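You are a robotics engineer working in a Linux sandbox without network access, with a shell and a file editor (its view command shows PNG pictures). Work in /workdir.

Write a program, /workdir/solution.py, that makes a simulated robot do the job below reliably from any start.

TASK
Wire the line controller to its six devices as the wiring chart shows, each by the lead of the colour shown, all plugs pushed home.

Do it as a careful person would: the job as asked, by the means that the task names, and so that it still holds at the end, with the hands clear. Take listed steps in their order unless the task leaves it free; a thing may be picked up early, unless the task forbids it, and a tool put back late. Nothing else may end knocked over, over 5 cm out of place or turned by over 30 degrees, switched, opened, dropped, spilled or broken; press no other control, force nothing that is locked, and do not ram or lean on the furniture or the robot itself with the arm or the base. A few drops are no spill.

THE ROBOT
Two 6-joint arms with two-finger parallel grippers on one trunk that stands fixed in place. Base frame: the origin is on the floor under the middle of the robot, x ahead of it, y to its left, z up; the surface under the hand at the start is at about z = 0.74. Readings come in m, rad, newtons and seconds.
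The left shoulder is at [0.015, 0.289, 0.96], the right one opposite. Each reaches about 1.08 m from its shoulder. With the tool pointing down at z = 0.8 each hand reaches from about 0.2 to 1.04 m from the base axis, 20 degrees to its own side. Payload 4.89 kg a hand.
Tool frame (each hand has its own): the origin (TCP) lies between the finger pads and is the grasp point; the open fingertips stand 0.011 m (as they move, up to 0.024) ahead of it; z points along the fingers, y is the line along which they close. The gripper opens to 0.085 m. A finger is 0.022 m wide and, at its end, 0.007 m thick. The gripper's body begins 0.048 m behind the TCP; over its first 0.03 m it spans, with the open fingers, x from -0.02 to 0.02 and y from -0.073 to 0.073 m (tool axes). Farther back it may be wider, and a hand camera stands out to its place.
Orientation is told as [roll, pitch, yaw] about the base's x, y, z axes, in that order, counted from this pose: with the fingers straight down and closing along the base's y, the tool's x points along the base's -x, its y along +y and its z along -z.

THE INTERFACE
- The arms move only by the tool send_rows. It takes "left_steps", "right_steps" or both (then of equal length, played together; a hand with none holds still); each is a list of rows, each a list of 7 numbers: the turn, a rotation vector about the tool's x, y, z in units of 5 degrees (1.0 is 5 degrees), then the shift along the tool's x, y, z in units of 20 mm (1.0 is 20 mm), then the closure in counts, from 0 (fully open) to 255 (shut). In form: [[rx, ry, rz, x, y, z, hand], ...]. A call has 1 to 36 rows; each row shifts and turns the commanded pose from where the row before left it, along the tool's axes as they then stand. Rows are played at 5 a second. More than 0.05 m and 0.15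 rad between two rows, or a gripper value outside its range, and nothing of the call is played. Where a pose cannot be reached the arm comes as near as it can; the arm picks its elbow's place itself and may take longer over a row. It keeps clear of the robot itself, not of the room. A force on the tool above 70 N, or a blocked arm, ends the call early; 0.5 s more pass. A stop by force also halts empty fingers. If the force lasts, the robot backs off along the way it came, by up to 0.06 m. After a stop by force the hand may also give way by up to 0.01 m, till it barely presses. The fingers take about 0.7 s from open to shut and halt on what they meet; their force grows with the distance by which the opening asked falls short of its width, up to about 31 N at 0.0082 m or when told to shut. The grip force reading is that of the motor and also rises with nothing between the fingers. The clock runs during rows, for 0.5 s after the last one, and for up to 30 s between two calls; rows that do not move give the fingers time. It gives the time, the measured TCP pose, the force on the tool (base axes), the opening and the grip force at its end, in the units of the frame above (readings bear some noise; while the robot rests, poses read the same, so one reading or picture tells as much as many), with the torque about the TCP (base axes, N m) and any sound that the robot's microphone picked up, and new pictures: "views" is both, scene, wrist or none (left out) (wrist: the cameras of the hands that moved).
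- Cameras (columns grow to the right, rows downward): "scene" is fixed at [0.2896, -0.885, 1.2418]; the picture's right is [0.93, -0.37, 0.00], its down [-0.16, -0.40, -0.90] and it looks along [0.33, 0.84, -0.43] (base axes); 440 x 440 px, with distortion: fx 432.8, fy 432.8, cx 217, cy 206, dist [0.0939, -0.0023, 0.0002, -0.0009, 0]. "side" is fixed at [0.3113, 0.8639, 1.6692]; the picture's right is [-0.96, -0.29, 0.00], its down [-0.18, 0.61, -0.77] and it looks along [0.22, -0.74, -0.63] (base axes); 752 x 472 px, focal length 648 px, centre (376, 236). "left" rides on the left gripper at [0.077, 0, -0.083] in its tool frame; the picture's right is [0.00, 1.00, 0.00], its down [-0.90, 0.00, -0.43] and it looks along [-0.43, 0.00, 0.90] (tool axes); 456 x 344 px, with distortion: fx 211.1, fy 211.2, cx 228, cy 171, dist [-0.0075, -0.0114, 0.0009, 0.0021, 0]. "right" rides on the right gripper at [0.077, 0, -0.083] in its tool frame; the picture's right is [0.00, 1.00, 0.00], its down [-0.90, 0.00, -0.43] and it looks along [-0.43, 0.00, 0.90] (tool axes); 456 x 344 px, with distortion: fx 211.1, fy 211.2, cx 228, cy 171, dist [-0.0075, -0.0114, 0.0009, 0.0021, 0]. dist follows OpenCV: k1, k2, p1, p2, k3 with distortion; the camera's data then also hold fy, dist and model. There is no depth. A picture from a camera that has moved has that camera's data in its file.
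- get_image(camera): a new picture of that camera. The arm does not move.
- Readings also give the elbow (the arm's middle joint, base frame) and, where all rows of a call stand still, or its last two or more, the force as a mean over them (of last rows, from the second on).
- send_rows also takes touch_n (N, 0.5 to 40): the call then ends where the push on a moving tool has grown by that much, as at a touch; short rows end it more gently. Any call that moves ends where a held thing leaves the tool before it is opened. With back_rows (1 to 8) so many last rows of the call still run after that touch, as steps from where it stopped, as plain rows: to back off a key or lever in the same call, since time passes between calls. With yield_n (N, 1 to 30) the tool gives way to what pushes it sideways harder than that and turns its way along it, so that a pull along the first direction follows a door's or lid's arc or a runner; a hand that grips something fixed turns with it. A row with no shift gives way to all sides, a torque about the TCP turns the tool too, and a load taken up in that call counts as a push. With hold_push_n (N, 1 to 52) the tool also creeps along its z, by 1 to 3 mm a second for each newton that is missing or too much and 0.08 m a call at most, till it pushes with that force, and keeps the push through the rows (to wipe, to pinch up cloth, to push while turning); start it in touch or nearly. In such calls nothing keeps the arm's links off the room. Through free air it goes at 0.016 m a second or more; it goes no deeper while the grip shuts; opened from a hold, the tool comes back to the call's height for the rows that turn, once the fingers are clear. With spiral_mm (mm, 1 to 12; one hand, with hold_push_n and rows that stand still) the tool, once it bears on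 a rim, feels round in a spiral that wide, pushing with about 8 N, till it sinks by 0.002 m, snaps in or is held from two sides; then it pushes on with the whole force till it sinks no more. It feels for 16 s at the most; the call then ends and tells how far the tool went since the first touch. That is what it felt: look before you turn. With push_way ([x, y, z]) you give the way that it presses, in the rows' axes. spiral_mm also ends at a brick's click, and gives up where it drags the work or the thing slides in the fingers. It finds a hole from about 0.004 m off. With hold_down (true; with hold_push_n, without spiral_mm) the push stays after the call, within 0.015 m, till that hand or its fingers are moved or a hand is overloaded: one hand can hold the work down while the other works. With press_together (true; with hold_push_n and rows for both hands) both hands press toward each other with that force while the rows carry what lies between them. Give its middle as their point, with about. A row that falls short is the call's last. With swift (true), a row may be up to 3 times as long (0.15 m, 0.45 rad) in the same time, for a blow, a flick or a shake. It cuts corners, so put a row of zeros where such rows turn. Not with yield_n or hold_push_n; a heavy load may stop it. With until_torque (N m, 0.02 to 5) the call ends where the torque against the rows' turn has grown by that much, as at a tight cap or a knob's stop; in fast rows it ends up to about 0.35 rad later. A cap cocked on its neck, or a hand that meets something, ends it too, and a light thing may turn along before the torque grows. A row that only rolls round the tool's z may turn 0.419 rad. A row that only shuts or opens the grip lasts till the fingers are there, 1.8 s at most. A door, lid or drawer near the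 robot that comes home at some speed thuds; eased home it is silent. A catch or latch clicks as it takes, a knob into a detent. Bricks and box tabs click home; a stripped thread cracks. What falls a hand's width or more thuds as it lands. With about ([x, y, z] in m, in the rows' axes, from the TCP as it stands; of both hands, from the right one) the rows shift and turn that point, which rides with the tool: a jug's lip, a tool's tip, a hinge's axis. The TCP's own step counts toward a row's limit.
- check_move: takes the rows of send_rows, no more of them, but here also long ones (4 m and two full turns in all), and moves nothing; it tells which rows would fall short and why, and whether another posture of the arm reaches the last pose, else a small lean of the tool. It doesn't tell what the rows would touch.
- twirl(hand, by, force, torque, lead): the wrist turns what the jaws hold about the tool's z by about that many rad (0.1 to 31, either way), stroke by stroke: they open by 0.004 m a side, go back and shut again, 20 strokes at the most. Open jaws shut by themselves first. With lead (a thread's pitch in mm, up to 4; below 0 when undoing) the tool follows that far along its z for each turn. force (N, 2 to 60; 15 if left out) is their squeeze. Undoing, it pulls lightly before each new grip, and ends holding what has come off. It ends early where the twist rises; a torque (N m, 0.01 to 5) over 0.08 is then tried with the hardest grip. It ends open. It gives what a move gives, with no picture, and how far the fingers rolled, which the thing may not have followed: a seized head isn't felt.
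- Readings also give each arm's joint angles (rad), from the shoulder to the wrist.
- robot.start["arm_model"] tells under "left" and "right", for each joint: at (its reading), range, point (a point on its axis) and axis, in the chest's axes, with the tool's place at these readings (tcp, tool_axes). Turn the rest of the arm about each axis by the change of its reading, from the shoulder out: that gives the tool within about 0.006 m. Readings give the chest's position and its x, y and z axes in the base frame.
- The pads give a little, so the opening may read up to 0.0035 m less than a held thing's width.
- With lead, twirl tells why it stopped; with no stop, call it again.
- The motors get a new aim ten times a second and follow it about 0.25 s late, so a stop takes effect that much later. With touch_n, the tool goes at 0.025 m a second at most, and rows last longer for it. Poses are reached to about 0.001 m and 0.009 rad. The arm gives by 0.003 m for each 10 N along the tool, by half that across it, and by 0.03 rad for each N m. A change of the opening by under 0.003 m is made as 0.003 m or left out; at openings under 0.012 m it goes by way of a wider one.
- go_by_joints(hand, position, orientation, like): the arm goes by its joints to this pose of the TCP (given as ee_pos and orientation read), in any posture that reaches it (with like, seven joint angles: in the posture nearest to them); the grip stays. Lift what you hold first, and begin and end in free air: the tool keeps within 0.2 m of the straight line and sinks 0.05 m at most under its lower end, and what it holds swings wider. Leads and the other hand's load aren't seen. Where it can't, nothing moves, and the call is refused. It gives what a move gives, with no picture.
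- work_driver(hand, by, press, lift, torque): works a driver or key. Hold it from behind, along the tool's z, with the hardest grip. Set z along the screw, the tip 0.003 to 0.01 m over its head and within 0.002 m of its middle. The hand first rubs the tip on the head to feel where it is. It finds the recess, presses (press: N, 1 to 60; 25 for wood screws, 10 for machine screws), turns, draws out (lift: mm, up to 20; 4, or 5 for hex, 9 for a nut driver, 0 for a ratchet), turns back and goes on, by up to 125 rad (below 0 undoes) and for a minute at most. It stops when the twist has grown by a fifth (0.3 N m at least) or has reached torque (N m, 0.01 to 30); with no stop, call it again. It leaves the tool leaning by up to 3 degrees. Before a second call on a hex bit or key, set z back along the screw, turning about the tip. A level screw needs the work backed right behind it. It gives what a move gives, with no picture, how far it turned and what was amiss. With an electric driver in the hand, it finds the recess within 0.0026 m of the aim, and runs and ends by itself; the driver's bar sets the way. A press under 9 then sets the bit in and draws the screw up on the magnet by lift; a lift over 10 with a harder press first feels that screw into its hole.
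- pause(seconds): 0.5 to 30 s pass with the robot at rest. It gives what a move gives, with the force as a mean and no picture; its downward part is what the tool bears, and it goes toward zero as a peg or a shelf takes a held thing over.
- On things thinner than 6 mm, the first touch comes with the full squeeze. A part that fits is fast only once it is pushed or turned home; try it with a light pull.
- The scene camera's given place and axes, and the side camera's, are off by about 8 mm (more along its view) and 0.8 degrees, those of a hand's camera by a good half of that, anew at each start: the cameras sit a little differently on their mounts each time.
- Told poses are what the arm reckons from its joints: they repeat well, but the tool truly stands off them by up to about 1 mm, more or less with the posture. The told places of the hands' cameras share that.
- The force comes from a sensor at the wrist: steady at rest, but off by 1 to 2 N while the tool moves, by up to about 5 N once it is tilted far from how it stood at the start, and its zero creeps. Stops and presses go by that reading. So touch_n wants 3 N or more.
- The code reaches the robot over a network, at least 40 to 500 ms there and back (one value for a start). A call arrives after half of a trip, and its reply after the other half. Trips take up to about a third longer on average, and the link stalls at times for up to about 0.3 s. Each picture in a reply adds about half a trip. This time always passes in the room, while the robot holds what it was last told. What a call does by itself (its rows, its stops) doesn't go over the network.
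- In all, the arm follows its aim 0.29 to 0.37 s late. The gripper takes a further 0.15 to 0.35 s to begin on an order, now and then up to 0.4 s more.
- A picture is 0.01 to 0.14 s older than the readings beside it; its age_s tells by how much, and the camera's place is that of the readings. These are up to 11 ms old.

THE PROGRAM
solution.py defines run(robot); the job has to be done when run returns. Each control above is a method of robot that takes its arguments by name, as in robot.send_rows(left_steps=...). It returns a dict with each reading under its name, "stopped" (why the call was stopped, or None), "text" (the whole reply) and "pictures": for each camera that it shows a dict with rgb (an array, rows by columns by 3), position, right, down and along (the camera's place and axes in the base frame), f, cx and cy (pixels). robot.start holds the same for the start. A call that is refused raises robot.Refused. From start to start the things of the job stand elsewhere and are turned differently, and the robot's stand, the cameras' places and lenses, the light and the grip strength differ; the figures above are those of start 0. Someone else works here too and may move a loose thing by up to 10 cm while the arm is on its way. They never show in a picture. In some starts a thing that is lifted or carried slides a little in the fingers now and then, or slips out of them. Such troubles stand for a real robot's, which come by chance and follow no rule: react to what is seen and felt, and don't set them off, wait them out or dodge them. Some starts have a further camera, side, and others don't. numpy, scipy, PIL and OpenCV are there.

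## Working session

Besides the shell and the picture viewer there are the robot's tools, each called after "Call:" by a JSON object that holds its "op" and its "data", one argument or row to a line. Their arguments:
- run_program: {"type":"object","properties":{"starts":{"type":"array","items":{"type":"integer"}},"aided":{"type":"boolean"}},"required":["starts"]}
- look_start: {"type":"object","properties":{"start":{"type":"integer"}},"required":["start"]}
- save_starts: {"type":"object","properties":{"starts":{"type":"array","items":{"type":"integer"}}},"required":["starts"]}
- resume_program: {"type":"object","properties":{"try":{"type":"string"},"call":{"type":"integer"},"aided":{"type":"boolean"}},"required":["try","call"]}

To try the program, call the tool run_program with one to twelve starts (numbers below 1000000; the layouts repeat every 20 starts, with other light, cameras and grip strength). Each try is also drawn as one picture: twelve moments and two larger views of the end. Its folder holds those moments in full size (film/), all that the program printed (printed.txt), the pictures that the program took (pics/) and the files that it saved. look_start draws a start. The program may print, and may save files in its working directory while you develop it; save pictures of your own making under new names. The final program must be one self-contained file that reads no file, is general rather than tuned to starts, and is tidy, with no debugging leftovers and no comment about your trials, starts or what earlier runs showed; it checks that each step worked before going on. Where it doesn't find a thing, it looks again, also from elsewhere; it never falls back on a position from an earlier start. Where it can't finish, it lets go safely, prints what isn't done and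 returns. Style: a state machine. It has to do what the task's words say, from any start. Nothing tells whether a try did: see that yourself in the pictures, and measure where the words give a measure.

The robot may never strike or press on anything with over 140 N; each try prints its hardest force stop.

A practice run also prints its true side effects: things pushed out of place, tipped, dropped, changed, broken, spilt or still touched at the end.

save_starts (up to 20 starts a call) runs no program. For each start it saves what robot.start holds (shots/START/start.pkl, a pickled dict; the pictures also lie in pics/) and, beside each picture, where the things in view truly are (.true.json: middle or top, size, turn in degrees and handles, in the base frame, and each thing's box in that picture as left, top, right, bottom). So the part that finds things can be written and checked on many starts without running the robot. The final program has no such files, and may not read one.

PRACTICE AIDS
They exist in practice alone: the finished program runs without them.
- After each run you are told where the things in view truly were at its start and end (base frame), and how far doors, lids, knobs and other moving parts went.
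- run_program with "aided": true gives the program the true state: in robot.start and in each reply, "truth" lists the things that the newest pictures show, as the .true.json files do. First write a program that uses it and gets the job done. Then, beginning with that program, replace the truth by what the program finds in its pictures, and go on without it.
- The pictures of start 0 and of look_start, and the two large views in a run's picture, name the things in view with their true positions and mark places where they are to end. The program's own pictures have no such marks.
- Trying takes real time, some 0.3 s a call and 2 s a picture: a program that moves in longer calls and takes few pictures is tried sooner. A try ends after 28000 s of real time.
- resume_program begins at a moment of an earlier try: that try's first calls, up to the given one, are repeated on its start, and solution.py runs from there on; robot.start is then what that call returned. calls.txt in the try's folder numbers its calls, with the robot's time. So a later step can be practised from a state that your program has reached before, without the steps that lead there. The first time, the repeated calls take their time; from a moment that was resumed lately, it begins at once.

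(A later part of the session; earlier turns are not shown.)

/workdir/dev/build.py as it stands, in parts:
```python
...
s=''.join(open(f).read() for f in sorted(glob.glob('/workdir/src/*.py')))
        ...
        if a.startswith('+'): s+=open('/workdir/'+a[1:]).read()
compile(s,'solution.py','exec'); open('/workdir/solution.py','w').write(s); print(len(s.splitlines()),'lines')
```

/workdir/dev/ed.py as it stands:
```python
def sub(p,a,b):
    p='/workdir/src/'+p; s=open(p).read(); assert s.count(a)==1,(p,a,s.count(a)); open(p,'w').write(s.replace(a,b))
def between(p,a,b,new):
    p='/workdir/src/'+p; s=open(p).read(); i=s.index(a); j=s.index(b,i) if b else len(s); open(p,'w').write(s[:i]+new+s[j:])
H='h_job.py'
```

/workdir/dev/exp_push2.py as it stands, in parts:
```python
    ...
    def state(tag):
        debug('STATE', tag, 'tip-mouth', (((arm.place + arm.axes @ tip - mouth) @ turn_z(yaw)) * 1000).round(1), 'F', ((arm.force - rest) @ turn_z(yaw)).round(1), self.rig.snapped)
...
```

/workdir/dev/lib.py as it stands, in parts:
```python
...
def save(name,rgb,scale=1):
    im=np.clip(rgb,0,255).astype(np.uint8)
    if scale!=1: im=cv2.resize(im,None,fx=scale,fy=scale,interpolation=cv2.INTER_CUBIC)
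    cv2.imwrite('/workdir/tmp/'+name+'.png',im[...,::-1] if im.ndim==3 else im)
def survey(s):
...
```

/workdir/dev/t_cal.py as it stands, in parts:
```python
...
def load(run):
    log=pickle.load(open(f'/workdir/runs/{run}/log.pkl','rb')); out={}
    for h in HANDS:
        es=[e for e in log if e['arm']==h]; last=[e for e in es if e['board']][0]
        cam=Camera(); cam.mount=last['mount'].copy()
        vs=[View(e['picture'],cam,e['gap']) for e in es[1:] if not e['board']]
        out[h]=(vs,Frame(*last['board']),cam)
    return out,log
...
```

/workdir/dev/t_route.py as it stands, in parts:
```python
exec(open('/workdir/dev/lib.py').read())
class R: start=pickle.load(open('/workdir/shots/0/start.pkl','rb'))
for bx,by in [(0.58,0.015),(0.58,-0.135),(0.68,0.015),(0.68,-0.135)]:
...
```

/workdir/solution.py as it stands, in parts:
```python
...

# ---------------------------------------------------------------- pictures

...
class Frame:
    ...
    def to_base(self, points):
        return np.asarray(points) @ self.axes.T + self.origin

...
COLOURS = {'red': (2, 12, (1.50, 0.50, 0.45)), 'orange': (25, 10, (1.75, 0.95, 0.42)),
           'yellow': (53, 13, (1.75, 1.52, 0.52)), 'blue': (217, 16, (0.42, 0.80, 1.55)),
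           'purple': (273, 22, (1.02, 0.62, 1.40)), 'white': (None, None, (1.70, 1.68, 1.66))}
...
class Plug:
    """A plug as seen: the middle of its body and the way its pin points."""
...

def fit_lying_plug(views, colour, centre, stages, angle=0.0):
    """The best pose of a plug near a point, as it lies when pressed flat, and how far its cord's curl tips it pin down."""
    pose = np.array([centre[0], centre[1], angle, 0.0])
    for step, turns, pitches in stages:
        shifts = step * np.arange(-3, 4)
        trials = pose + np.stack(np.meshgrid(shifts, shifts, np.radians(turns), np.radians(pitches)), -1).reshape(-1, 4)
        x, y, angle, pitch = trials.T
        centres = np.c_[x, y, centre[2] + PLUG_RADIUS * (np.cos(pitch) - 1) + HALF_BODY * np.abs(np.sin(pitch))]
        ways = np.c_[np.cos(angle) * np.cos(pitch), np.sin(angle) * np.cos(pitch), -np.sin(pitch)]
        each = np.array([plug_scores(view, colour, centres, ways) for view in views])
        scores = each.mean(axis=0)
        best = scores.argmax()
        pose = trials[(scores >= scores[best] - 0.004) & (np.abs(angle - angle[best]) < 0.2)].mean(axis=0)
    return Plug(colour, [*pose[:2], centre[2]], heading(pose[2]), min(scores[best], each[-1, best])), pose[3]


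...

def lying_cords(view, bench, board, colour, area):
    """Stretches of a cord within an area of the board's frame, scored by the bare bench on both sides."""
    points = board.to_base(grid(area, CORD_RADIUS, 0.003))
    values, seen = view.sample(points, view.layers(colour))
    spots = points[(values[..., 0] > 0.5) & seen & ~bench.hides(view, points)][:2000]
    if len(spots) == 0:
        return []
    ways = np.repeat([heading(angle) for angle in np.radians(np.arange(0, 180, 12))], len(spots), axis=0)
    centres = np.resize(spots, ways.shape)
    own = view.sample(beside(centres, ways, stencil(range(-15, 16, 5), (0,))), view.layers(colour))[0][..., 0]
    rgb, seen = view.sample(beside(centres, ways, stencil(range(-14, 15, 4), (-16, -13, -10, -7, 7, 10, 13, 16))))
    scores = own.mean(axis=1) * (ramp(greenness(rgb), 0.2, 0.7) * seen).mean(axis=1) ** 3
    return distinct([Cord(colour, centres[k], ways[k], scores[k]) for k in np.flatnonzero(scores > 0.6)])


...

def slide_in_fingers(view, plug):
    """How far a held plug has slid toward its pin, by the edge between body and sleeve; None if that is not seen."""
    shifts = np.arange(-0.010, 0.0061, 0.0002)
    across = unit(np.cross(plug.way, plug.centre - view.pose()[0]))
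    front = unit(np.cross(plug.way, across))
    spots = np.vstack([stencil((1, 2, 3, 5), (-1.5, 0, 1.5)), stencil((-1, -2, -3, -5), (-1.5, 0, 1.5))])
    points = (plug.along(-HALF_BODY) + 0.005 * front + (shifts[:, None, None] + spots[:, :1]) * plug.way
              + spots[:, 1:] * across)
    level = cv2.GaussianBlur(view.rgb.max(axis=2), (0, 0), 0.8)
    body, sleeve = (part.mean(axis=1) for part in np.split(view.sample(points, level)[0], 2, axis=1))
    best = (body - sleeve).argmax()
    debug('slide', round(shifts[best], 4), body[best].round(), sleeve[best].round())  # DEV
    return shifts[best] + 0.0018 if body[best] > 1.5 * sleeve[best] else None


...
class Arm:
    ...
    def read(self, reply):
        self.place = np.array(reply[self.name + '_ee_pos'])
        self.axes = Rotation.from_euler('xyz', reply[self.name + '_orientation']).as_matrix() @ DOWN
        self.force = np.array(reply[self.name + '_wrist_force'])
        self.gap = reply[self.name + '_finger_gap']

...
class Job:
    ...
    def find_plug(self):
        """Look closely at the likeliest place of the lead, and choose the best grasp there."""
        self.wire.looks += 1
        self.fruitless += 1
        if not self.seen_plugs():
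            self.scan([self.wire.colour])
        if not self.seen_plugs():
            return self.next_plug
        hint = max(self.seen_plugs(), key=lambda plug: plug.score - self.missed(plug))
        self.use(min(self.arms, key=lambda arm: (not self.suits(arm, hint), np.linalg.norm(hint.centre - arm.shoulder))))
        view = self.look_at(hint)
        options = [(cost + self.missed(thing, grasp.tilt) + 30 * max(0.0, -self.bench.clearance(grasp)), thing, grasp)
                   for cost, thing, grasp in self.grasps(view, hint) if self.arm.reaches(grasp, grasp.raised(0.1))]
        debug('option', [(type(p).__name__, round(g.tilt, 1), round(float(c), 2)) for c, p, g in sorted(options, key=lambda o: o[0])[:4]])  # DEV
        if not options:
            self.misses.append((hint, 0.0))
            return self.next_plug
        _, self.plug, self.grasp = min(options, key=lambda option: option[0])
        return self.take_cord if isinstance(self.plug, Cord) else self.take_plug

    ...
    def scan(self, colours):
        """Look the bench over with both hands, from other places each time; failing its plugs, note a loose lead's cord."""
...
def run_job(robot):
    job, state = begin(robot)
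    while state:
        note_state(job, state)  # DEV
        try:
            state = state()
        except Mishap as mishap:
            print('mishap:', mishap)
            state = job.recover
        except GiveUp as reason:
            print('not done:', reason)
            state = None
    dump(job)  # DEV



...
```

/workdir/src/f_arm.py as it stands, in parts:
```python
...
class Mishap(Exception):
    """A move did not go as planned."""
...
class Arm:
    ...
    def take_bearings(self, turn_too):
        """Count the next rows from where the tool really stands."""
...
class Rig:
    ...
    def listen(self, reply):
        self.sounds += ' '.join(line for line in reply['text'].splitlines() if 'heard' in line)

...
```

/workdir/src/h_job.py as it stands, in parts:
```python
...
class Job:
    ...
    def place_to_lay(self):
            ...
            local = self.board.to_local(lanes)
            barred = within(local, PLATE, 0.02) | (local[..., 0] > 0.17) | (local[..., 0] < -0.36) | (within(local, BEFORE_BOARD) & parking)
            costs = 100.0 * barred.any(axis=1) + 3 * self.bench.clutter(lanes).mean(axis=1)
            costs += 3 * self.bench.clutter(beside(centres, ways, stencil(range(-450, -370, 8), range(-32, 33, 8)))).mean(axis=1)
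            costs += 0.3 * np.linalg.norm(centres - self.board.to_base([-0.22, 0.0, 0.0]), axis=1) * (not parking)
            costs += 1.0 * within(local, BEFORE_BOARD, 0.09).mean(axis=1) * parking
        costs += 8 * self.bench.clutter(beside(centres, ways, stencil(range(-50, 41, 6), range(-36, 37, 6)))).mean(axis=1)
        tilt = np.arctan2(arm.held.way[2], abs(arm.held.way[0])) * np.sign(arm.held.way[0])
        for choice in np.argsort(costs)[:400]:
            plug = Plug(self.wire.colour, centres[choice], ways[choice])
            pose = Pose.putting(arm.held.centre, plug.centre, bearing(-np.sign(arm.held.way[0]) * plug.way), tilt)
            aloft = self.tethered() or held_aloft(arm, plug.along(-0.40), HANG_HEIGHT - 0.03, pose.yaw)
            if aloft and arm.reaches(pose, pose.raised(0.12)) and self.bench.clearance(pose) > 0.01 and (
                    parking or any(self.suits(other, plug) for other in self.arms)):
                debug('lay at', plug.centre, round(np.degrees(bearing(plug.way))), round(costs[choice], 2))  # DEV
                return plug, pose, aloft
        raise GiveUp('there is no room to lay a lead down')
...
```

Call:
{"op": "run_program", "data": {
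  "starts": [0,1,3,8],
  "aided": true
}}

```text
start 0: the program ran to its end; ended at 65 s after 29 calls; force stops 0; side effects: none; picture: runs/014_start0/film.png
truly, at the start (base frame, m): red lead middle [0.868, 0.185, 0.743]; red plug middle [0.759, 0.222, 0.746], turned -101.0 degrees; red plug middle [0.753, 0.191, 0.746], turned -101.0 degrees; white lead middle [0.793, -0.413, 0.743]; white plug middle [0.681, -0.404, 0.746], turned -89.0 degrees; white plug middle [0.68, -0.423, 0.746], turned -92.0 degrees; blue lead middle [0.623, -0.052, 0.767]; blue plug middle [0.515, -0.037, 0.746], turned -88.0 degrees; blue plug middle [0.516, -0.068, 0.746], turned -88.0 degrees; yellow lead middle [0.621, -0.422, 0.743]; yellow plug middle [0.519, -0.37, 0.746], turned -84.0 degrees; yellow plug middle [0.522, -0.402, 0.746], turned -84.0 degrees; purple lead middle [0.799, 0.102, 0.743]; purple plug middle [0.691, 0.139, 0.746], turned -101.0 degrees; purple plug middle [0.685, 0.107, 0.746], turned -101.0 degrees; orange lead middle [0.716, -0.364, 0.743]
truly, at the end (base frame, m): red lead middle [0.868, 0.185, 0.743]; red plug middle [0.759, 0.222, 0.746], turned -101.0 degrees; red plug middle [0.753, 0.191, 0.746], turned -101.0 degrees; white lead middle [0.793, -0.413, 0.743]; white plug middle [0.681, -0.404, 0.746], turned -89.0 degrees; white plug middle [0.68, -0.423, 0.746], turned -92.0 degrees; blue lead middle [0.623, -0.052, 0.767]; blue plug middle [0.515, -0.037, 0.746], turned -88.0 degrees; blue plug middle [0.516, -0.068, 0.746], turned -88.0 degrees; yellow lead middle [0.621, -0.422, 0.743]; yellow plug middle [0.519, -0.37, 0.746], turned -84.0 degrees; yellow plug middle [0.522, -0.402, 0.746], turned -84.0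 degrees; purple lead middle [0.799, 0.102, 0.743]; purple plug middle [0.691, 0.139, 0.746], turned -101.0 degrees; purple plug middle [0.685, 0.107, 0.746], turned -101.0 degrees; orange lead middle [0.716, -0.364, 0.743]
chart: port 1 red to device 3, port 2 white to device 1, port 3 blue to device 5, port 4 yellow to device 2, port 5 purple to device 6, port 6 orange to device 4
Traceback (most recent call last):
  File "solution.py", line 1371, in run
    try: run_job(robot)
         ~~~~~~~^^^^^^^
  File "solution.py", line 1299, in run_job
    state = state()
  File "solution.py", line 866, in plan_work
    self.scan(COLOURS)
    ~~~~~~~~~^^^^^^^^^
  File "solution.py", line 1175, in scan
    looks.append((view, self.bench, arm.board, colours[0], area))
                                               ~~~~~~~^^^
KeyError: 0

start 1: the program ran to its end; ended at 55 s after 29 calls; force stops 0; side effects: none; picture: runs/014_start1/film.png
truly, at the start (base frame, m): red lead middle [0.602, 0.253, 0.743]; red plug middle [0.499, 0.247, 0.746], turned -103.0 degrees; red plug middle [0.492, 0.216, 0.746], turned -103.0 degrees; white lead middle [0.66, -0.179, 0.743]; white plug middle [0.547, -0.162, 0.746], turned -90.0 degrees; white plug middle [0.546, -0.194, 0.746], turned -90.0 degrees; blue lead middle [0.747, 0.218, 0.743]; blue plug middle [0.634, 0.237, 0.746], turned -92.0 degrees; blue plug middle [0.633, 0.206, 0.746], turned -92.0 degrees; yellow lead middle [0.846, -0.413, 0.743]; yellow plug middle [0.734, -0.39, 0.746], turned -94.0 degrees; yellow plug middle [0.732, -0.422, 0.746], turned -94.0 degrees; purple lead middle [0.83, 0.272, 0.743]; purple plug middle [0.734, 0.304, 0.746], turned -124.0 degrees; purple plug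 middle [0.716, 0.277, 0.746], turned -124.0 degrees; orange lead middle [0.612, -0.162, 0.746]
truly, at the end (base frame, m): red lead middle [0.602, 0.253, 0.743]; red plug middle [0.499, 0.247, 0.746], turned -103.0 degrees; red plug middle [0.492, 0.216, 0.746], turned -103.0 degrees; white lead middle [0.66, -0.179, 0.743]; white plug middle [0.547, -0.162, 0.746], turned -90.0 degrees; white plug middle [0.546, -0.194, 0.746], turned -90.0 degrees; blue lead middle [0.747, 0.218, 0.743]; blue plug middle [0.634, 0.237, 0.746], turned -92.0 degrees; blue plug middle [0.633, 0.206, 0.746], turned -92.0 degrees; yellow lead middle [0.846, -0.413, 0.743]; yellow plug middle [0.734, -0.39, 0.746], turned -94.0 degrees; yellow plug middle [0.732, -0.422, 0.746], turned -94.0 degrees; purple lead middle [0.83, 0.272, 0.743]; purple plug middle [0.734, 0.304, 0.746], turned -124.0 degrees; purple plug middle [0.716, 0.277, 0.746], turned -124.0 degrees; orange lead middle [0.612, -0.162, 0.746]
chart: port 1 red to device 3, port 2 white to device 1, port 3 blue to device 5, port 4 yellow to device 2, port 5 purple to device 6, port 6 orange to device 4
Traceback (most recent call last):
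  File "solution.py", line 1371, in run
    try: run_job(robot)
         ~~~~~~~^^^^^^^
  File "solution.py", line 1299, in run_job
    state = state()
  File "solution.py", line 866, in plan_work
    self.scan(COLOURS)
    ~~~~~~~~~^^^^^^^^^
  File "solution.py", line 1175, in scan
    looks.append((view, self.bench, arm.board, colours[0], area))
                                               ~~~~~~~^^^
KeyError: 0

start 3: the program ran to its end; ended at 59 s after 29 calls; force stops 0; side effects: none; picture: runs/014_start3/film.png
truly, at the start (base frame, m): red lead middle [0.659, 0.11, 0.743]; red plug middle [0.545, 0.115, 0.746], turned -85.0 degrees; red plug middle [0.548, 0.084, 0.746], turned -85.0 degrees; white lead middle [0.587, -0.321, 0.746]; white plug middle [0.491, -0.261, 0.746], turned -84.0 degrees; white plug middle [0.495, -0.293, 0.746], turned -84.0 degrees; blue lead middle [0.617, 0.039, 0.743]; blue plug middle [0.532, 0.023, 0.746], turned -117.0 degrees; blue plug middle [0.518, -0.005, 0.746], turned -117.0 degrees; yellow lead middle [0.765, -0.476, 0.743]; yellow plug middle [0.652, -0.462, 0.746], turned -89.0 degrees; yellow plug middle [0.652, -0.494, 0.746], turned -89.0 degrees; purple lead middle [0.716, 0.209, 0.743]; purple plug middle [0.602, 0.195, 0.746], turned -75.0 degrees; purple plug middle [0.61, 0.164, 0.746], turned -75.0 degrees; orange lead middle [0.695, -0.336, 0.743]
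truly, at the end (base frame, m): red lead middle [0.659, 0.11, 0.743]; red plug middle [0.545, 0.115, 0.746], turned -85.0 degrees; red plug middle [0.548, 0.084, 0.746], turned -85.0 degrees; white lead middle [0.587, -0.321, 0.746]; white plug middle [0.491, -0.261, 0.746], turned -84.0 degrees; white plug middle [0.495, -0.293, 0.746], turned -84.0 degrees; blue lead middle [0.617, 0.039, 0.743]; blue plug middle [0.532, 0.023, 0.746], turned -117.0 degrees; blue plug middle [0.518, -0.005, 0.746], turned -117.0 degrees; yellow lead middle [0.765, -0.476, 0.743]; yellow plug middle [0.652, -0.462, 0.746], turned -89.0 degrees; yellow plug middle [0.652, -0.494, 0.746], turned -89.0 degrees; purple lead middle [0.716, 0.209, 0.743]; purple plug middle [0.602, 0.195, 0.746], turned -75.0 degrees; purple plug middle [0.61, 0.164, 0.746], turned -75.0 degrees; orange lead middle [0.695, -0.336, 0.743]
chart: port 1 red to device 3, port 2 white to device 1, port 3 blue to device 5, port 4 yellow to device 2, port 5 purple to device 6, port 6 orange to device 4
Traceback (most recent call last):
  File "solution.py", line 1371, in run
    try: run_job(robot)
         ~~~~~~~^^^^^^^
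  File "solution.py", line 1299, in run_job
    state = state()
  File "solution.py", line 866, in plan_work
    self.scan(COLOURS)
    ~~~~~~~~~^^^^^^^^^
  File "solution.py", line 1175, in scan
    looks.append((view, self.bench, arm.board, colours[0], area))
                                               ~~~~~~~^^^
KeyError: 0

start 8: the program ran to its end; ended at 56 s after 29 calls; force stops 0; side effects: none; picture: runs/014_start8/film.png
truly, at the start (base frame, m): red lead middle [0.549, 0.355, 0.743]; red plug middle [0.439, 0.323, 0.746], turned -66.0 degrees; red plug middle [0.452, 0.293, 0.746], turned -66.0 degrees; white lead middle [0.754, -0.25, 0.743]; white plug middle [0.64, -0.242, 0.746], turned -86.0 degrees; white plug middle [0.642, -0.274, 0.746], turned -86.0 degrees; blue lead middle [0.651, 0.234, 0.745]; blue plug middle [0.532, 0.237, 0.746], turned -87.0 degrees; blue plug middle [0.544, 0.214, 0.746], turned -86.0 degrees; yellow lead middle [0.567, -0.319, 0.743]; yellow plug middle [0.471, -0.256, 0.746], turned -115.0 degrees; yellow plug middle [0.457, -0.285, 0.746], turned -115.0 degrees; purple lead middle [0.555, 0.21, 0.743]; purple plug middle [0.441, 0.194, 0.746], turned -72.0 degrees; purple plug middle [0.453, 0.163, 0.746], turned -80.0 degrees; orange lead middle [0.541, -0.141, 0.744]
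truly, at the end (base frame, m): red lead middle [0.549, 0.355, 0.743]; red plug middle [0.439, 0.323, 0.746], turned -66.0 degrees; red plug middle [0.452, 0.293, 0.746], turned -66.0 degrees; white lead middle [0.754, -0.25, 0.743]; white plug middle [0.64, -0.242, 0.746], turned -86.0 degrees; white plug middle [0.642, -0.274, 0.746], turned -86.0 degrees; blue lead middle [0.651, 0.234, 0.745]; blue plug middle [0.532, 0.237, 0.746], turned -87.0 degrees; blue plug middle [0.544, 0.214, 0.746], turned -86.0 degrees; yellow lead middle [0.567, -0.319, 0.743]; yellow plug middle [0.471, -0.256, 0.746], turned -115.0 degrees; yellow plug middle [0.457, -0.285, 0.746], turned -115.0 degrees; purple lead middle [0.555, 0.21, 0.743]; purple plug middle [0.441, 0.194, 0.746], turned -72.0 degrees; purple plug middle [0.453, 0.163, 0.746], turned -80.0 degrees; orange lead middle [0.541, -0.141, 0.744]
chart: port 1 red to device 3, port 2 white to device 1, port 3 blue to device 5, port 4 yellow to device 2, port 5 purple to device 6, port 6 orange to device 4
Traceback (most recent call last):
  File "solution.py", line 1371, in run
    try: run_job(robot)
         ~~~~~~~^^^^^^^
  File "solution.py", line 1299, in run_job
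    state = state()
  File "solution.py", line 866, in plan_work
    self.scan(COLOURS)
    ~~~~~~~~~^^^^^^^^^
  File "solution.py", line 1175, in scan
    looks.append((view, self.bench, arm.board, colours[0], area))
                                               ~~~~~~~^^^
KeyError: 0
```

```bash
cd /workdir && python - <<'E'
exec(open('/workdir/dev/ed.py').read())
sub(H,"self.scan(COLOURS)","self.scan(list(COLOURS))")
E
cat > dev/fuzz.py <<'E'
"fuzz the state machine with a mock robot; usage: fuzz.py [n]"
import sys,os,pickle,collections,random,subprocess,numpy as np
from scipy.spatial.transform import Rotation as R
os.chdir('/workdir/tmp'); src=open('/workdir/solution.py').read()
start=pickle.load(open('/workdir/shots/0/start.pkl','rb')); log=pickle.load(open('/workdir/runs/013_start0/log.pkl','rb'))
DOWN=np.diag([-1.,1,-1]); seen=collections.Counter()
class Mock:
    class Refused(Exception): pass
    def __init__(s,bad):
        s.start=start; s.bad=bad; s.n=0; s.grip=dict(left=0,right=0); s.gap=dict(left=.085,right=.085)
        s.p={h:np.array(start[h+'_ee_pos']) for h in s.gap}; s.a={h:DOWN.copy() for h in s.gap}
    def reply(s,stopped=None,text=''):
        s.n+=1; assert s.n<6000
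        r=dict(stopped=stopped,text=text,clock=s.n,pictures={})
        for h in s.gap: r.update({h+'_ee_pos':list(s.p[h]),h+'_orientation':list(R.from_matrix(s.a[h]@DOWN).as_euler('xyz')),h+'_wrist_force':[0,0,0],h+'_finger_gap':s.gap[h]})
        return r
    def send_rows(s,left_steps=None,right_steps=None,touch_n=None,views=None):
        text=''
        if random.random()<s.bad*.01: raise s.Refused('no')
        for h,rows in (('left',left_steps),('right',right_steps)):
            assert rows is None or 1<=len(rows)<=36
            for r in rows or []:
                assert np.linalg.norm(r[3:6])*.02<=.05 and np.radians(np.linalg.norm(r[:3])*5)<=.15 and isinstance(r[6],int),r
                s.p[h]=s.p[h]+s.a[h]@r[3:6]*.02; s.a[h]=s.a[h]@R.from_rotvec(np.array(r[:3])*5,degrees=True).as_matrix()
                if r[6]!=s.grip[h]: s.grip[h]=r[6]; s.gap[h]=.085*(1-r[6]/255) if r[6]<255 else random.choice([0,.003,.016]) if random.random()<s.bad else .0122
                low=min((s.p[h]+s.a[h]@[x,0,.024])[2] for x in(-.011,.011))
                if touch_n and (low<.7405 or random.random()<s.bad*.03): return s.reply('as much as was asked')
                if s.grip[h]==255 and s.a[h][2,0]<-.6 and (s.p[h]+s.a[h]@[.011,0,.024])[2]<.79 and random.random()>s.bad and s.n%3: text='heard: snap'
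            if rows and s.n>30 and random.random()<s.bad*.04:
                if s.grip[h]==255: s.gap[h]=0.
                return s.reply('blocked')
        return s.reply(None,text+('\nheard: pop' if random.random()<s.bad*.02 else ''))
    def get_image(s,camera):
        r=s.reply(); pic=dict(random.choice(log[13:])['picture']); a=s.a[camera]
        pic.update(position=s.p[camera]+a@[.077,0,-.083],right=a@[0,1,0],down=a@[-.903,0,-.43],along=a@[-.43,0,.903]); r['pictures'][camera]=pic; return r
for k in range(int(sys.argv[1]) if len(sys.argv)>1 else 4):
    random.seed(k); g={'__name__':'sol'}; exec(compile(src,'solution.py','exec'),g); bad=[0,.15,.3,.5][k%4]
    B=g['Frame'](*log[20]['board']); Plug=g['Plug']; u=random.uniform; fit=g['fit_lying_plug']; cords=g['lying_cords']
    def plugs(view,bench,board,colours,area):
        c=board.to_base([(area[0]+area[1])/2,(area[2]+area[3])/2,.006])
        return [Plug(col,c+[u(-.03,.03),u(-.03,.03),0],g['heading'](u(2.5,3.7)),u(.7,1)) for col in colours if random.random()>bad]
    def fit2(*a):
        p,pitch=fit(*a); p.score=u(.9-bad,1); return p,pitch
    g.update(spot_board=lambda v:B,calibrate=lambda v,b:B,balance_colours=lambda v,b:0,locate_chart=lambda v,b:g['Frame'](*B.to_base([.2,0,0]),B.yaw),
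        read_chart=lambda *a:list(zip('red white blue yellow purple orange'.split(),(2,0,4,1,5,3))),lying_plugs=plugs,fit_lying_plug=fit2,
        lying_cords=lambda v,be,b,c,a:cords(v,be,b,c,a)[:0]+[g['Cord'](c,p.centre+[.05,0,0],p.way,p.score) for p in plugs(v,be,b,[c],a)])
    for name in ('slide_in_fingers','stands_in'):
        if name in g: g[name]=(lambda f,name:lambda *a:(f(*a),None if random.random()<bad/2 else u(-.006*bad*2,.002) if name[1]=='l' else True)[1])(g[name],name)
    note=g.get('note_state')
    if note: g['note_state']=lambda job,state:seen.update([state.__name__])
    import io,contextlib; out=io.StringIO()
    with contextlib.redirect_stdout(out): m=Mock(bad); g['run'](m)
    print(k,bad,m.n,[l[:90] for l in out.getvalue().splitlines() if not l.startswith(('chart','mishap'))][-4:])
print(dict(seen))
E
python dev/build.py peek && time python dev/fuzz.py 4
```

```text
1373 lines
0 0 59 []
1 0.15 49 []
2 0.3 46 ['not done: there is no room to lay a lead down', 'END 46 filled [] looks [0, 1, 0, 0, 0, 0]']
3 0.5 105 []
{'find_board': 4, 'measure_board': 4, 'study_chart': 4, 'plan_work': 4, 'next_plug': 14, 'find_plug': 14, 'take_cord': 2, 'give_way': 3, 'take_plug': 5, 'lay_out': 4}Traceback (most recent call last):
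  File "solution.py", line 1371, in run
    try: run_job(robot)
         ~~~~~~~^^^^^^^
  File "solution.py", line 1299, in run_job
    state = state()
  File "solution.py", line 972, in lay_out
    self.hoist(aloft)
    ~~~~~~~~~~^^^^^^^
  File "solution.py", line 1159, in hoist
    peek(self, 'aloft')  # DEV
    ~~~~^^^^^^^^^^^^^^^
  File "solution.py", line 1340, in peek
    r = job.rig.robot.get_image(camera=cam)
  File "solution.py", line 1324, in call
    r = f(**k); CLOCK[0] = r.get('clock', CLOCK[0])
  File "/workdir/dev/fuzz.py", line 34, in get_image
    r=s.reply(); pic=dict(random.choice(log[13:])['picture']); a=s.a[camera]
                                                                 ~~~^^^^^^^^
KeyError: 'side'
Traceback (most recent call last):
  File "solution.py", line 1371, in run
    try: run_job(robot)
         ~~~~~~~^^^^^^^
  File "solution.py", line 1299, in run_job
    state = state()
  File "solution.py", line 972, in lay_out
    self.hoist(aloft)
    ~~~~~~~~~~^^^^^^^
  File "solution.py", line 1159, in hoist
    peek(self, 'aloft')  # DEV
    ~~~~^^^^^^^^^^^^^^^
  File "solution.py", line 1340, in peek
    r = job.rig.robot.get_image(camera=cam)
  File "solution.py", line 1324, in call
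    r = f(**k); CLOCK[0] = r.get('clock', CLOCK[0])
  File "/workdir/dev/fuzz.py", line 34, in get_image
    r=s.reply(); pic=dict(random.choice(log[13:])['picture']); a=s.a[camera]
                                                                 ~~~^^^^^^^^
KeyError: 'side'
Traceback (most recent call last):
  File "solution.py", line 1371, in run
    try: run_job(robot)
         ~~~~~~~^^^^^^^
  File "solution.py", line 1299, in run_job
    state = state()
  File "solution.py", line 972, in lay_out
    self.hoist(aloft)
    ~~~~~~~~~~^^^^^^^
  File "solution.py", line 1159, in hoist
    peek(self, 'aloft')  # DEV
    ~~~~^^^^^^^^^^^^^^^
  File "solution.py", line 1340, in peek
    r = job.rig.robot.get_image(camera=cam)
  File "solution.py", line 1324, in call
    r = f(**k); CLOCK[0] = r.get('clock', CLOCK[0])
  File "/workdir/dev/fuzz.py", line 34, in get_image
    r=s.reply(); pic=dict(random.choice(log[13:])['picture']); a=s.a[camera]
                                                                 ~~~^^^^^^^^
KeyError: 'side'

real	0m6.888s
user	0m6.039s
sys	0m1.101s
```

```bash
cd /workdir && python - <<'E'
exec(open('/workdir/dev/ed.py').read())
sub(H,"for choice in np.argsort(costs)[:400]:","for choice in np.argsort(costs)[:(costs < 100).sum()]:")
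s=open('/workdir/dev/fuzz.py').read()
s=s.replace("        r=s.reply(); pic=","        if camera not in s.a: return s.reply()\n        r=s.reply(); pic=")
open('/workdir/dev/fuzz.py','w').write(s)
E
python dev/build.py peek && time python dev/fuzz.py 4 2>&1 | tail -30
```

```text
1373 lines
                                  ^^^^^^^^^^^^^^^^^^^^^
Mock.Refused: no
Traceback (most recent call last):
  File "solution.py", line 1371, in run
    try: run_job(robot)
         ~~~~~~~^^^^^^^
  File "solution.py", line 1299, in run_job
    state = state()
  File "solution.py", line 921, in take_plug
    if not self.close_on(0.0025 if grasp.tilt else 0.0055, raised + 0.001 if raised > 0.001 else 0.0):
           ~~~~~~~~~~~~~^^^^^^^^^^^^^^^^^^^^^^^^^^^^^^^^^^^^^^^^^^^^^^^^^^^^^^^^^^^^^^^^^^^^^^^^^^^^^
  File "solution.py", line 1112, in close_on
    self.rig.go(arm, grasp.raised(0.018))
    ~~~~~~~~~~~^^^^^^^^^^^^^^^^^^^^^^^^^^
  File "solution.py", line 671, in go
    return self.play({arm: waypoints}, **options)
           ~~~~~~~~~^^^^^^^^^^^^^^^^^^^^^^^^^^^^^
  File "solution.py", line 642, in play
    reply = self.robot.send_rows(**{arm.name + '_steps': rows[arm][first:first + 36] for arm in rows}, **options)
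  File "solution.py", line 1324, in call
    r = f(**k); CLOCK[0] = r.get('clock', CLOCK[0])
  File "/workdir/dev/fuzz.py", line 19, in send_rows
    if random.random()<s.bad*.01: raise s.Refused('no')
                                  ^^^^^^^^^^^^^^^^^^^^^
Mock.Refused: no
0 0 688 ['END 688 filled [0, 1, 2, 3, 4, 5, 6, 7, 8, 9, 10, 11] looks [4, 4, 5, 3, 6, 6]']
1 0.15 1496 []
2 0.3 301 []
3 0.5 196 []
{'find_board': 4, 'measure_board': 4, 'study_chart': 4, 'plan_work': 4, 'next_plug': 150, 'find_plug': 149, 'take_cord': 12, 'give_way': 24, 'take_plug': 100, 'lay_out': 56, 'carry_to_device': 15, 'line_up': 30, 'push_in': 25, 'leave_plug': 25, 'carry_to_port': 14, 'finish': 1, 'recover': 10, 'back_off': 1}
real	0m43.068s
user	0m39.535s
sys	0m4.299s
```

```bash
cd /workdir && python - <<'E'
exec(open('/workdir/dev/ed.py').read())
between('f_arm.py',"            reply = self.robot.send_rows(","            self.listen(reply)\n            for arm",'''            try:
                reply = self.robot.send_rows(**{arm.name + '_steps': rows[arm][first:first + 36] for arm in rows}, **options)
            except self.robot.Refused as refusal:
                for arm in rows:
                    arm.take_bearings(turn_too=True)
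                raise Mishap(refusal) from None
''')
E
python dev/build.py peek && time python dev/fuzz.py 4 2>&1 | tail -30
```

```text
1378 lines
0 0 688 ['END 688 filled [0, 1, 2, 3, 4, 5, 6, 7, 8, 9, 10, 11] looks [4, 4, 5, 3, 6, 6]']
1 0.15 1630 ['END 1630 filled [0, 1, 2, 3, 4, 5, 6, 7, 8, 9, 10, 11] looks [5, 14, 16, 11, 19, 24]']
2 0.3 1858 ['END 1858 filled [4, 5, 10] looks [24, 24, 24, 24, 16, 24]']
3 0.5 1447 ['END 1447 filled [] looks [24, 24, 24, 24, 24, 24]']
{'find_board': 4, 'measure_board': 4, 'study_chart': 4, 'plan_work': 4, 'next_plug': 400, 'find_plug': 395, 'take_cord': 43, 'give_way': 102, 'take_plug': 211, 'lay_out': 99, 'carry_to_device': 22, 'line_up': 39, 'push_in': 31, 'leave_plug': 31, 'carry_to_port': 16, 'finish': 4, 'recover': 52, 'back_off': 1, 'unplug': 2}
real	1m43.764s
user	1m33.576s
sys	0m10.952s
```

Call:
{"op": "run_program", "data": {
  "starts": [0,1,3,8],
  "aided": true
}}

```text
start 0: the program ran to its end; ended at 1155 s after 524 calls; force stops 0; side effects: none; picture: runs/015_start0/film.png
truly, at the start (base frame, m): red lead middle [0.868, 0.185, 0.743]; red plug middle [0.759, 0.222, 0.746], turned -101.0 degrees; red plug middle [0.753, 0.191, 0.746], turned -101.0 degrees; white lead middle [0.793, -0.413, 0.743]; white plug middle [0.681, -0.404, 0.746], turned -89.0 degrees; white plug middle [0.68, -0.423, 0.746], turned -92.0 degrees; blue lead middle [0.623, -0.052, 0.767]; blue plug middle [0.515, -0.037, 0.746], turned -88.0 degrees; blue plug middle [0.516, -0.068, 0.746], turned -88.0 degrees; yellow lead middle [0.621, -0.422, 0.743]; yellow plug middle [0.519, -0.37, 0.746], turned -84.0 degrees; yellow plug middle [0.522, -0.402, 0.746], turned -84.0 degrees; purple lead middle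 [0.799, 0.102, 0.743]; purple plug middle [0.691, 0.139, 0.746], turned -101.0 degrees; purple plug middle [0.685, 0.107, 0.746], turned -101.0 degrees; orange lead middle [0.716, -0.364, 0.743]
truly, at the end (base frame, m): red lead middle [0.793, -0.078, 0.813]; red plug middle [0.679, -0.108, 0.788], turned -47.0 degrees; red plug middle [0.799, -0.034, 0.802], turned -152.0 degrees; white lead middle [0.773, -0.045, 0.824]; white plug middle [0.679, -0.002, 0.788], turned -46.0 degrees; white plug middle [0.799, -0.074, 0.802], turned 172.0 degrees; blue lead middle [0.79, -0.159, 0.813]; blue plug middle [0.679, -0.214, 0.788], turned -70.0 degrees; blue plug middle [0.799, -0.114, 0.802], turned 151.0 degrees; yellow lead middle [0.743, -0.066, 0.84]; yellow plug middle [0.799, -0.154, 0.802], turned -136.0 degrees; yellow plug middle [0.679, -0.055, 0.788], turned -77.0 degrees; purple lead middle [0.79, -0.21, 0.813]; purple plug middle [0.799, -0.195, 0.802], turned -27.0 degrees; purple plug middle [0.679, -0.267, 0.788], turned -65.0 degrees; orange lead middle [0.763, -0.153, 0.84]
chart: port 1 red to device 3, port 2 white to device 1, port 3 blue to device 5, port 4 yellow to device 2, port 5 purple to device 6, port 6 orange to device 4
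END 1155 filled [0, 1, 2, 3, 4, 5, 6, 7, 8, 9, 10, 11] looks [3, 4, 3, 4, 4, 2]

start 1: the program ran to its end; ended at 919 s after 489 calls; force stops 0; side effects: none; picture: runs/015_start1/film.png
truly, at the start (base frame, m): red lead middle [0.602, 0.253, 0.743]; red plug middle [0.499, 0.247, 0.746], turned -103.0 degrees; red plug middle [0.492, 0.216, 0.746], turned -103.0 degrees; white lead middle [0.66, -0.179, 0.743]; white plug middle [0.547, -0.162, 0.746], turned -90.0 degrees; white plug middle [0.546, -0.194, 0.746], turned -90.0 degrees; blue lead middle [0.747, 0.218, 0.743]; blue plug middle [0.634, 0.237, 0.746], turned -92.0 degrees; blue plug middle [0.633, 0.206, 0.746], turned -92.0 degrees; yellow lead middle [0.846, -0.413, 0.743]; yellow plug middle [0.734, -0.39, 0.746], turned -94.0 degrees; yellow plug middle [0.732, -0.422, 0.746], turned -94.0 degrees; purple lead middle [0.83, 0.272, 0.743]; purple plug middle [0.734, 0.304, 0.746], turned -124.0 degrees; purple plug middle [0.716, 0.277, 0.746], turned -124.0 degrees; orange lead middle [0.612, -0.162, 0.746]
truly, at the end (base frame, m): red lead middle [0.777, 0.098, 0.812]; red plug middle [0.679, 0.042, 0.788], turned -125.0 degrees; red plug middle [0.799, 0.116, 0.802], turned 79.0 degrees; white lead middle [0.781, 0.123, 0.826]; white plug middle [0.679, 0.148, 0.788], turned -65.0 degrees; white plug middle [0.799, 0.075, 0.802], turned 171.0 degrees; blue lead middle [0.778, -0.003, 0.814]; blue plug middle [0.68, -0.064, 0.788], turned -125.0 degrees; blue plug middle [0.799, 0.036, 0.802], turned 108.0 degrees; yellow lead middle [0.779, 0.068, 0.828]; yellow plug middle [0.68, 0.095, 0.789], turned -73.0 degrees; yellow plug middle [0.799, -0.004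, 0.802], turned 169.0 degrees; purple lead middle [0.761, -0.102, 0.799]; purple plug middle [0.799, -0.044, 0.802], turned -170.0 degrees; purple plug middle [0.68, -0.117, 0.788], turned -103.0 degrees; orange lead middle [0.739, -0.016, 0.811]
chart: port 1 red to device 3, port 2 white to device 1, port 3 blue to device 5, port 4 yellow to device 2, port 5 purple to device 6, port 6 orange to device 4
END 918 filled [0, 1, 2, 3, 4, 5, 6, 7, 8, 9, 10, 11] looks [3, 3, 2, 4, 3, 3]

start 3: the program ran to its end; ended at 1031 s after 526 calls; force stops 0; side effects: none; picture: runs/015_start3/film.png
truly, at the start (base frame, m): red lead middle [0.659, 0.11, 0.743]; red plug middle [0.545, 0.115, 0.746], turned -85.0 degrees; red plug middle [0.548, 0.084, 0.746], turned -85.0 degrees; white lead middle [0.587, -0.321, 0.746]; white plug middle [0.491, -0.261, 0.746], turned -84.0 degrees; white plug middle [0.495, -0.293, 0.746], turned -84.0 degrees; blue lead middle [0.617, 0.039, 0.743]; blue plug middle [0.532, 0.023, 0.746], turned -117.0 degrees; blue plug middle [0.518, -0.005, 0.746], turned -117.0 degrees; yellow lead middle [0.765, -0.476, 0.743]; yellow plug middle [0.652, -0.462, 0.746], turned -89.0 degrees; yellow plug middle [0.652, -0.494, 0.746], turned -89.0 degrees; purple lead middle [0.716, 0.209, 0.743]; purple plug middle [0.602, 0.195, 0.746], turned -75.0 degrees; purple plug middle [0.61, 0.164, 0.746], turned -75.0 degrees; orange lead middle [0.695, -0.336, 0.743]
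truly, at the end (base frame, m): red lead middle [0.779, -0.053, 0.811]; red plug middle [0.679, -0.108, 0.788], turned -124.0 degrees; red plug middle [0.799, -0.035, 0.802], turned 80.0 degrees; white lead middle [0.795, -0.047, 0.824]; white plug middle [0.799, -0.075, 0.802], turned -66.0 degrees; white plug middle [0.68, -0.002, 0.788], turned -65.0 degrees; blue lead middle [0.715, -0.116, 0.835]; blue plug middle [0.799, -0.115, 0.802], turned -9.0 degrees; blue plug middle [0.68, -0.214, 0.789], turned -47.0 degrees; yellow lead middle [0.779, -0.07, 0.827]; yellow plug middle [0.799, -0.155, 0.802], turned -80.0 degrees; yellow plug middle [0.679, -0.056, 0.788], turned -82.0 degrees; purple lead middle [0.736, -0.173, 0.821]; purple plug middle [0.799, -0.195, 0.802], turned -169.0 degrees; purple plug middle [0.679, -0.267, 0.788], turned -110.0 degrees; orange lead middle [0.77, -0.157, 0.839]
chart: port 1 red to device 3, port 2 white to device 1, port 3 blue to device 5, port 4 yellow to device 2, port 5 purple to device 6, port 6 orange to device 4
END 1030 filled [0, 1, 2, 3, 4, 5, 6, 7, 8, 9, 10, 11] looks [2, 3, 3, 2, 2, 5]

start 8: the program ran to its end; ended at 1015 s after 523 calls; force stops 0; side effects: none; picture: runs/015_start8/film.png
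truly, at the start (base frame, m): red lead middle [0.549, 0.355, 0.743]; red plug middle [0.439, 0.323, 0.746], turned -66.0 degrees; red plug middle [0.452, 0.293, 0.746], turned -66.0 degrees; white lead middle [0.754, -0.25, 0.743]; white plug middle [0.64, -0.242, 0.746], turned -86.0 degrees; white plug middle [0.642, -0.274, 0.746], turned -86.0 degrees; blue lead middle [0.651, 0.234, 0.745]; blue plug middle [0.532, 0.237, 0.746], turned -87.0 degrees; blue plug middle [0.544, 0.214, 0.746], turned -86.0 degrees; yellow lead middle [0.567, -0.319, 0.743]; yellow plug middle [0.471, -0.256, 0.746], turned -115.0 degrees; yellow plug middle [0.457, -0.285, 0.746], turned -115.0 degrees; purple lead middle [0.555, 0.21, 0.743]; purple plug middle [0.441, 0.194, 0.746], turned -72.0 degrees; purple plug middle [0.453, 0.163, 0.746], turned -80.0 degrees; orange lead middle [0.541, -0.141, 0.744]
truly, at the end (base frame, m): red lead middle [0.684, 0.102, 0.819]; red plug middle [0.749, 0.115, 0.802], turned 172.0 degrees; red plug middle [0.629, 0.042, 0.788], turned -127.0 degrees; white lead middle [0.724, 0.155, 0.818]; white plug middle [0.749, 0.076, 0.802], turned -83.0 degrees; white plug middle [0.629, 0.148, 0.788], turned -55.0 degrees; blue lead middle [0.693, 0.026, 0.804]; blue plug middle [0.629, -0.065, 0.788], turned -49.0 degrees; blue plug middle [0.749, 0.035, 0.802], turned 25.0 degrees; yellow lead middle [0.729, 0.069, 0.825]; yellow plug middle [0.629, 0.094, 0.788], turned -80.0 degrees; yellow plug middle [0.749, -0.004, 0.802], turned -171.0 degrees; purple lead middle [0.735, -0.096, 0.813]; purple plug middle [0.629, -0.118, 0.788], turned -112.0 degrees; purple plug middle [0.749, -0.045, 0.802], turned 28.0 degrees; orange lead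 middle [0.671, -0.085, 0.826]
chart: port 1 red to device 3, port 2 white to device 1, port 3 blue to device 5, port 4 yellow to device 2, port 5 purple to device 6, port 6 orange to device 4
END 1015 filled [0, 1, 2, 3, 4, 5, 6, 7, 8, 9, 10, 11] looks [2, 2, 3, 2, 3, 5]
```

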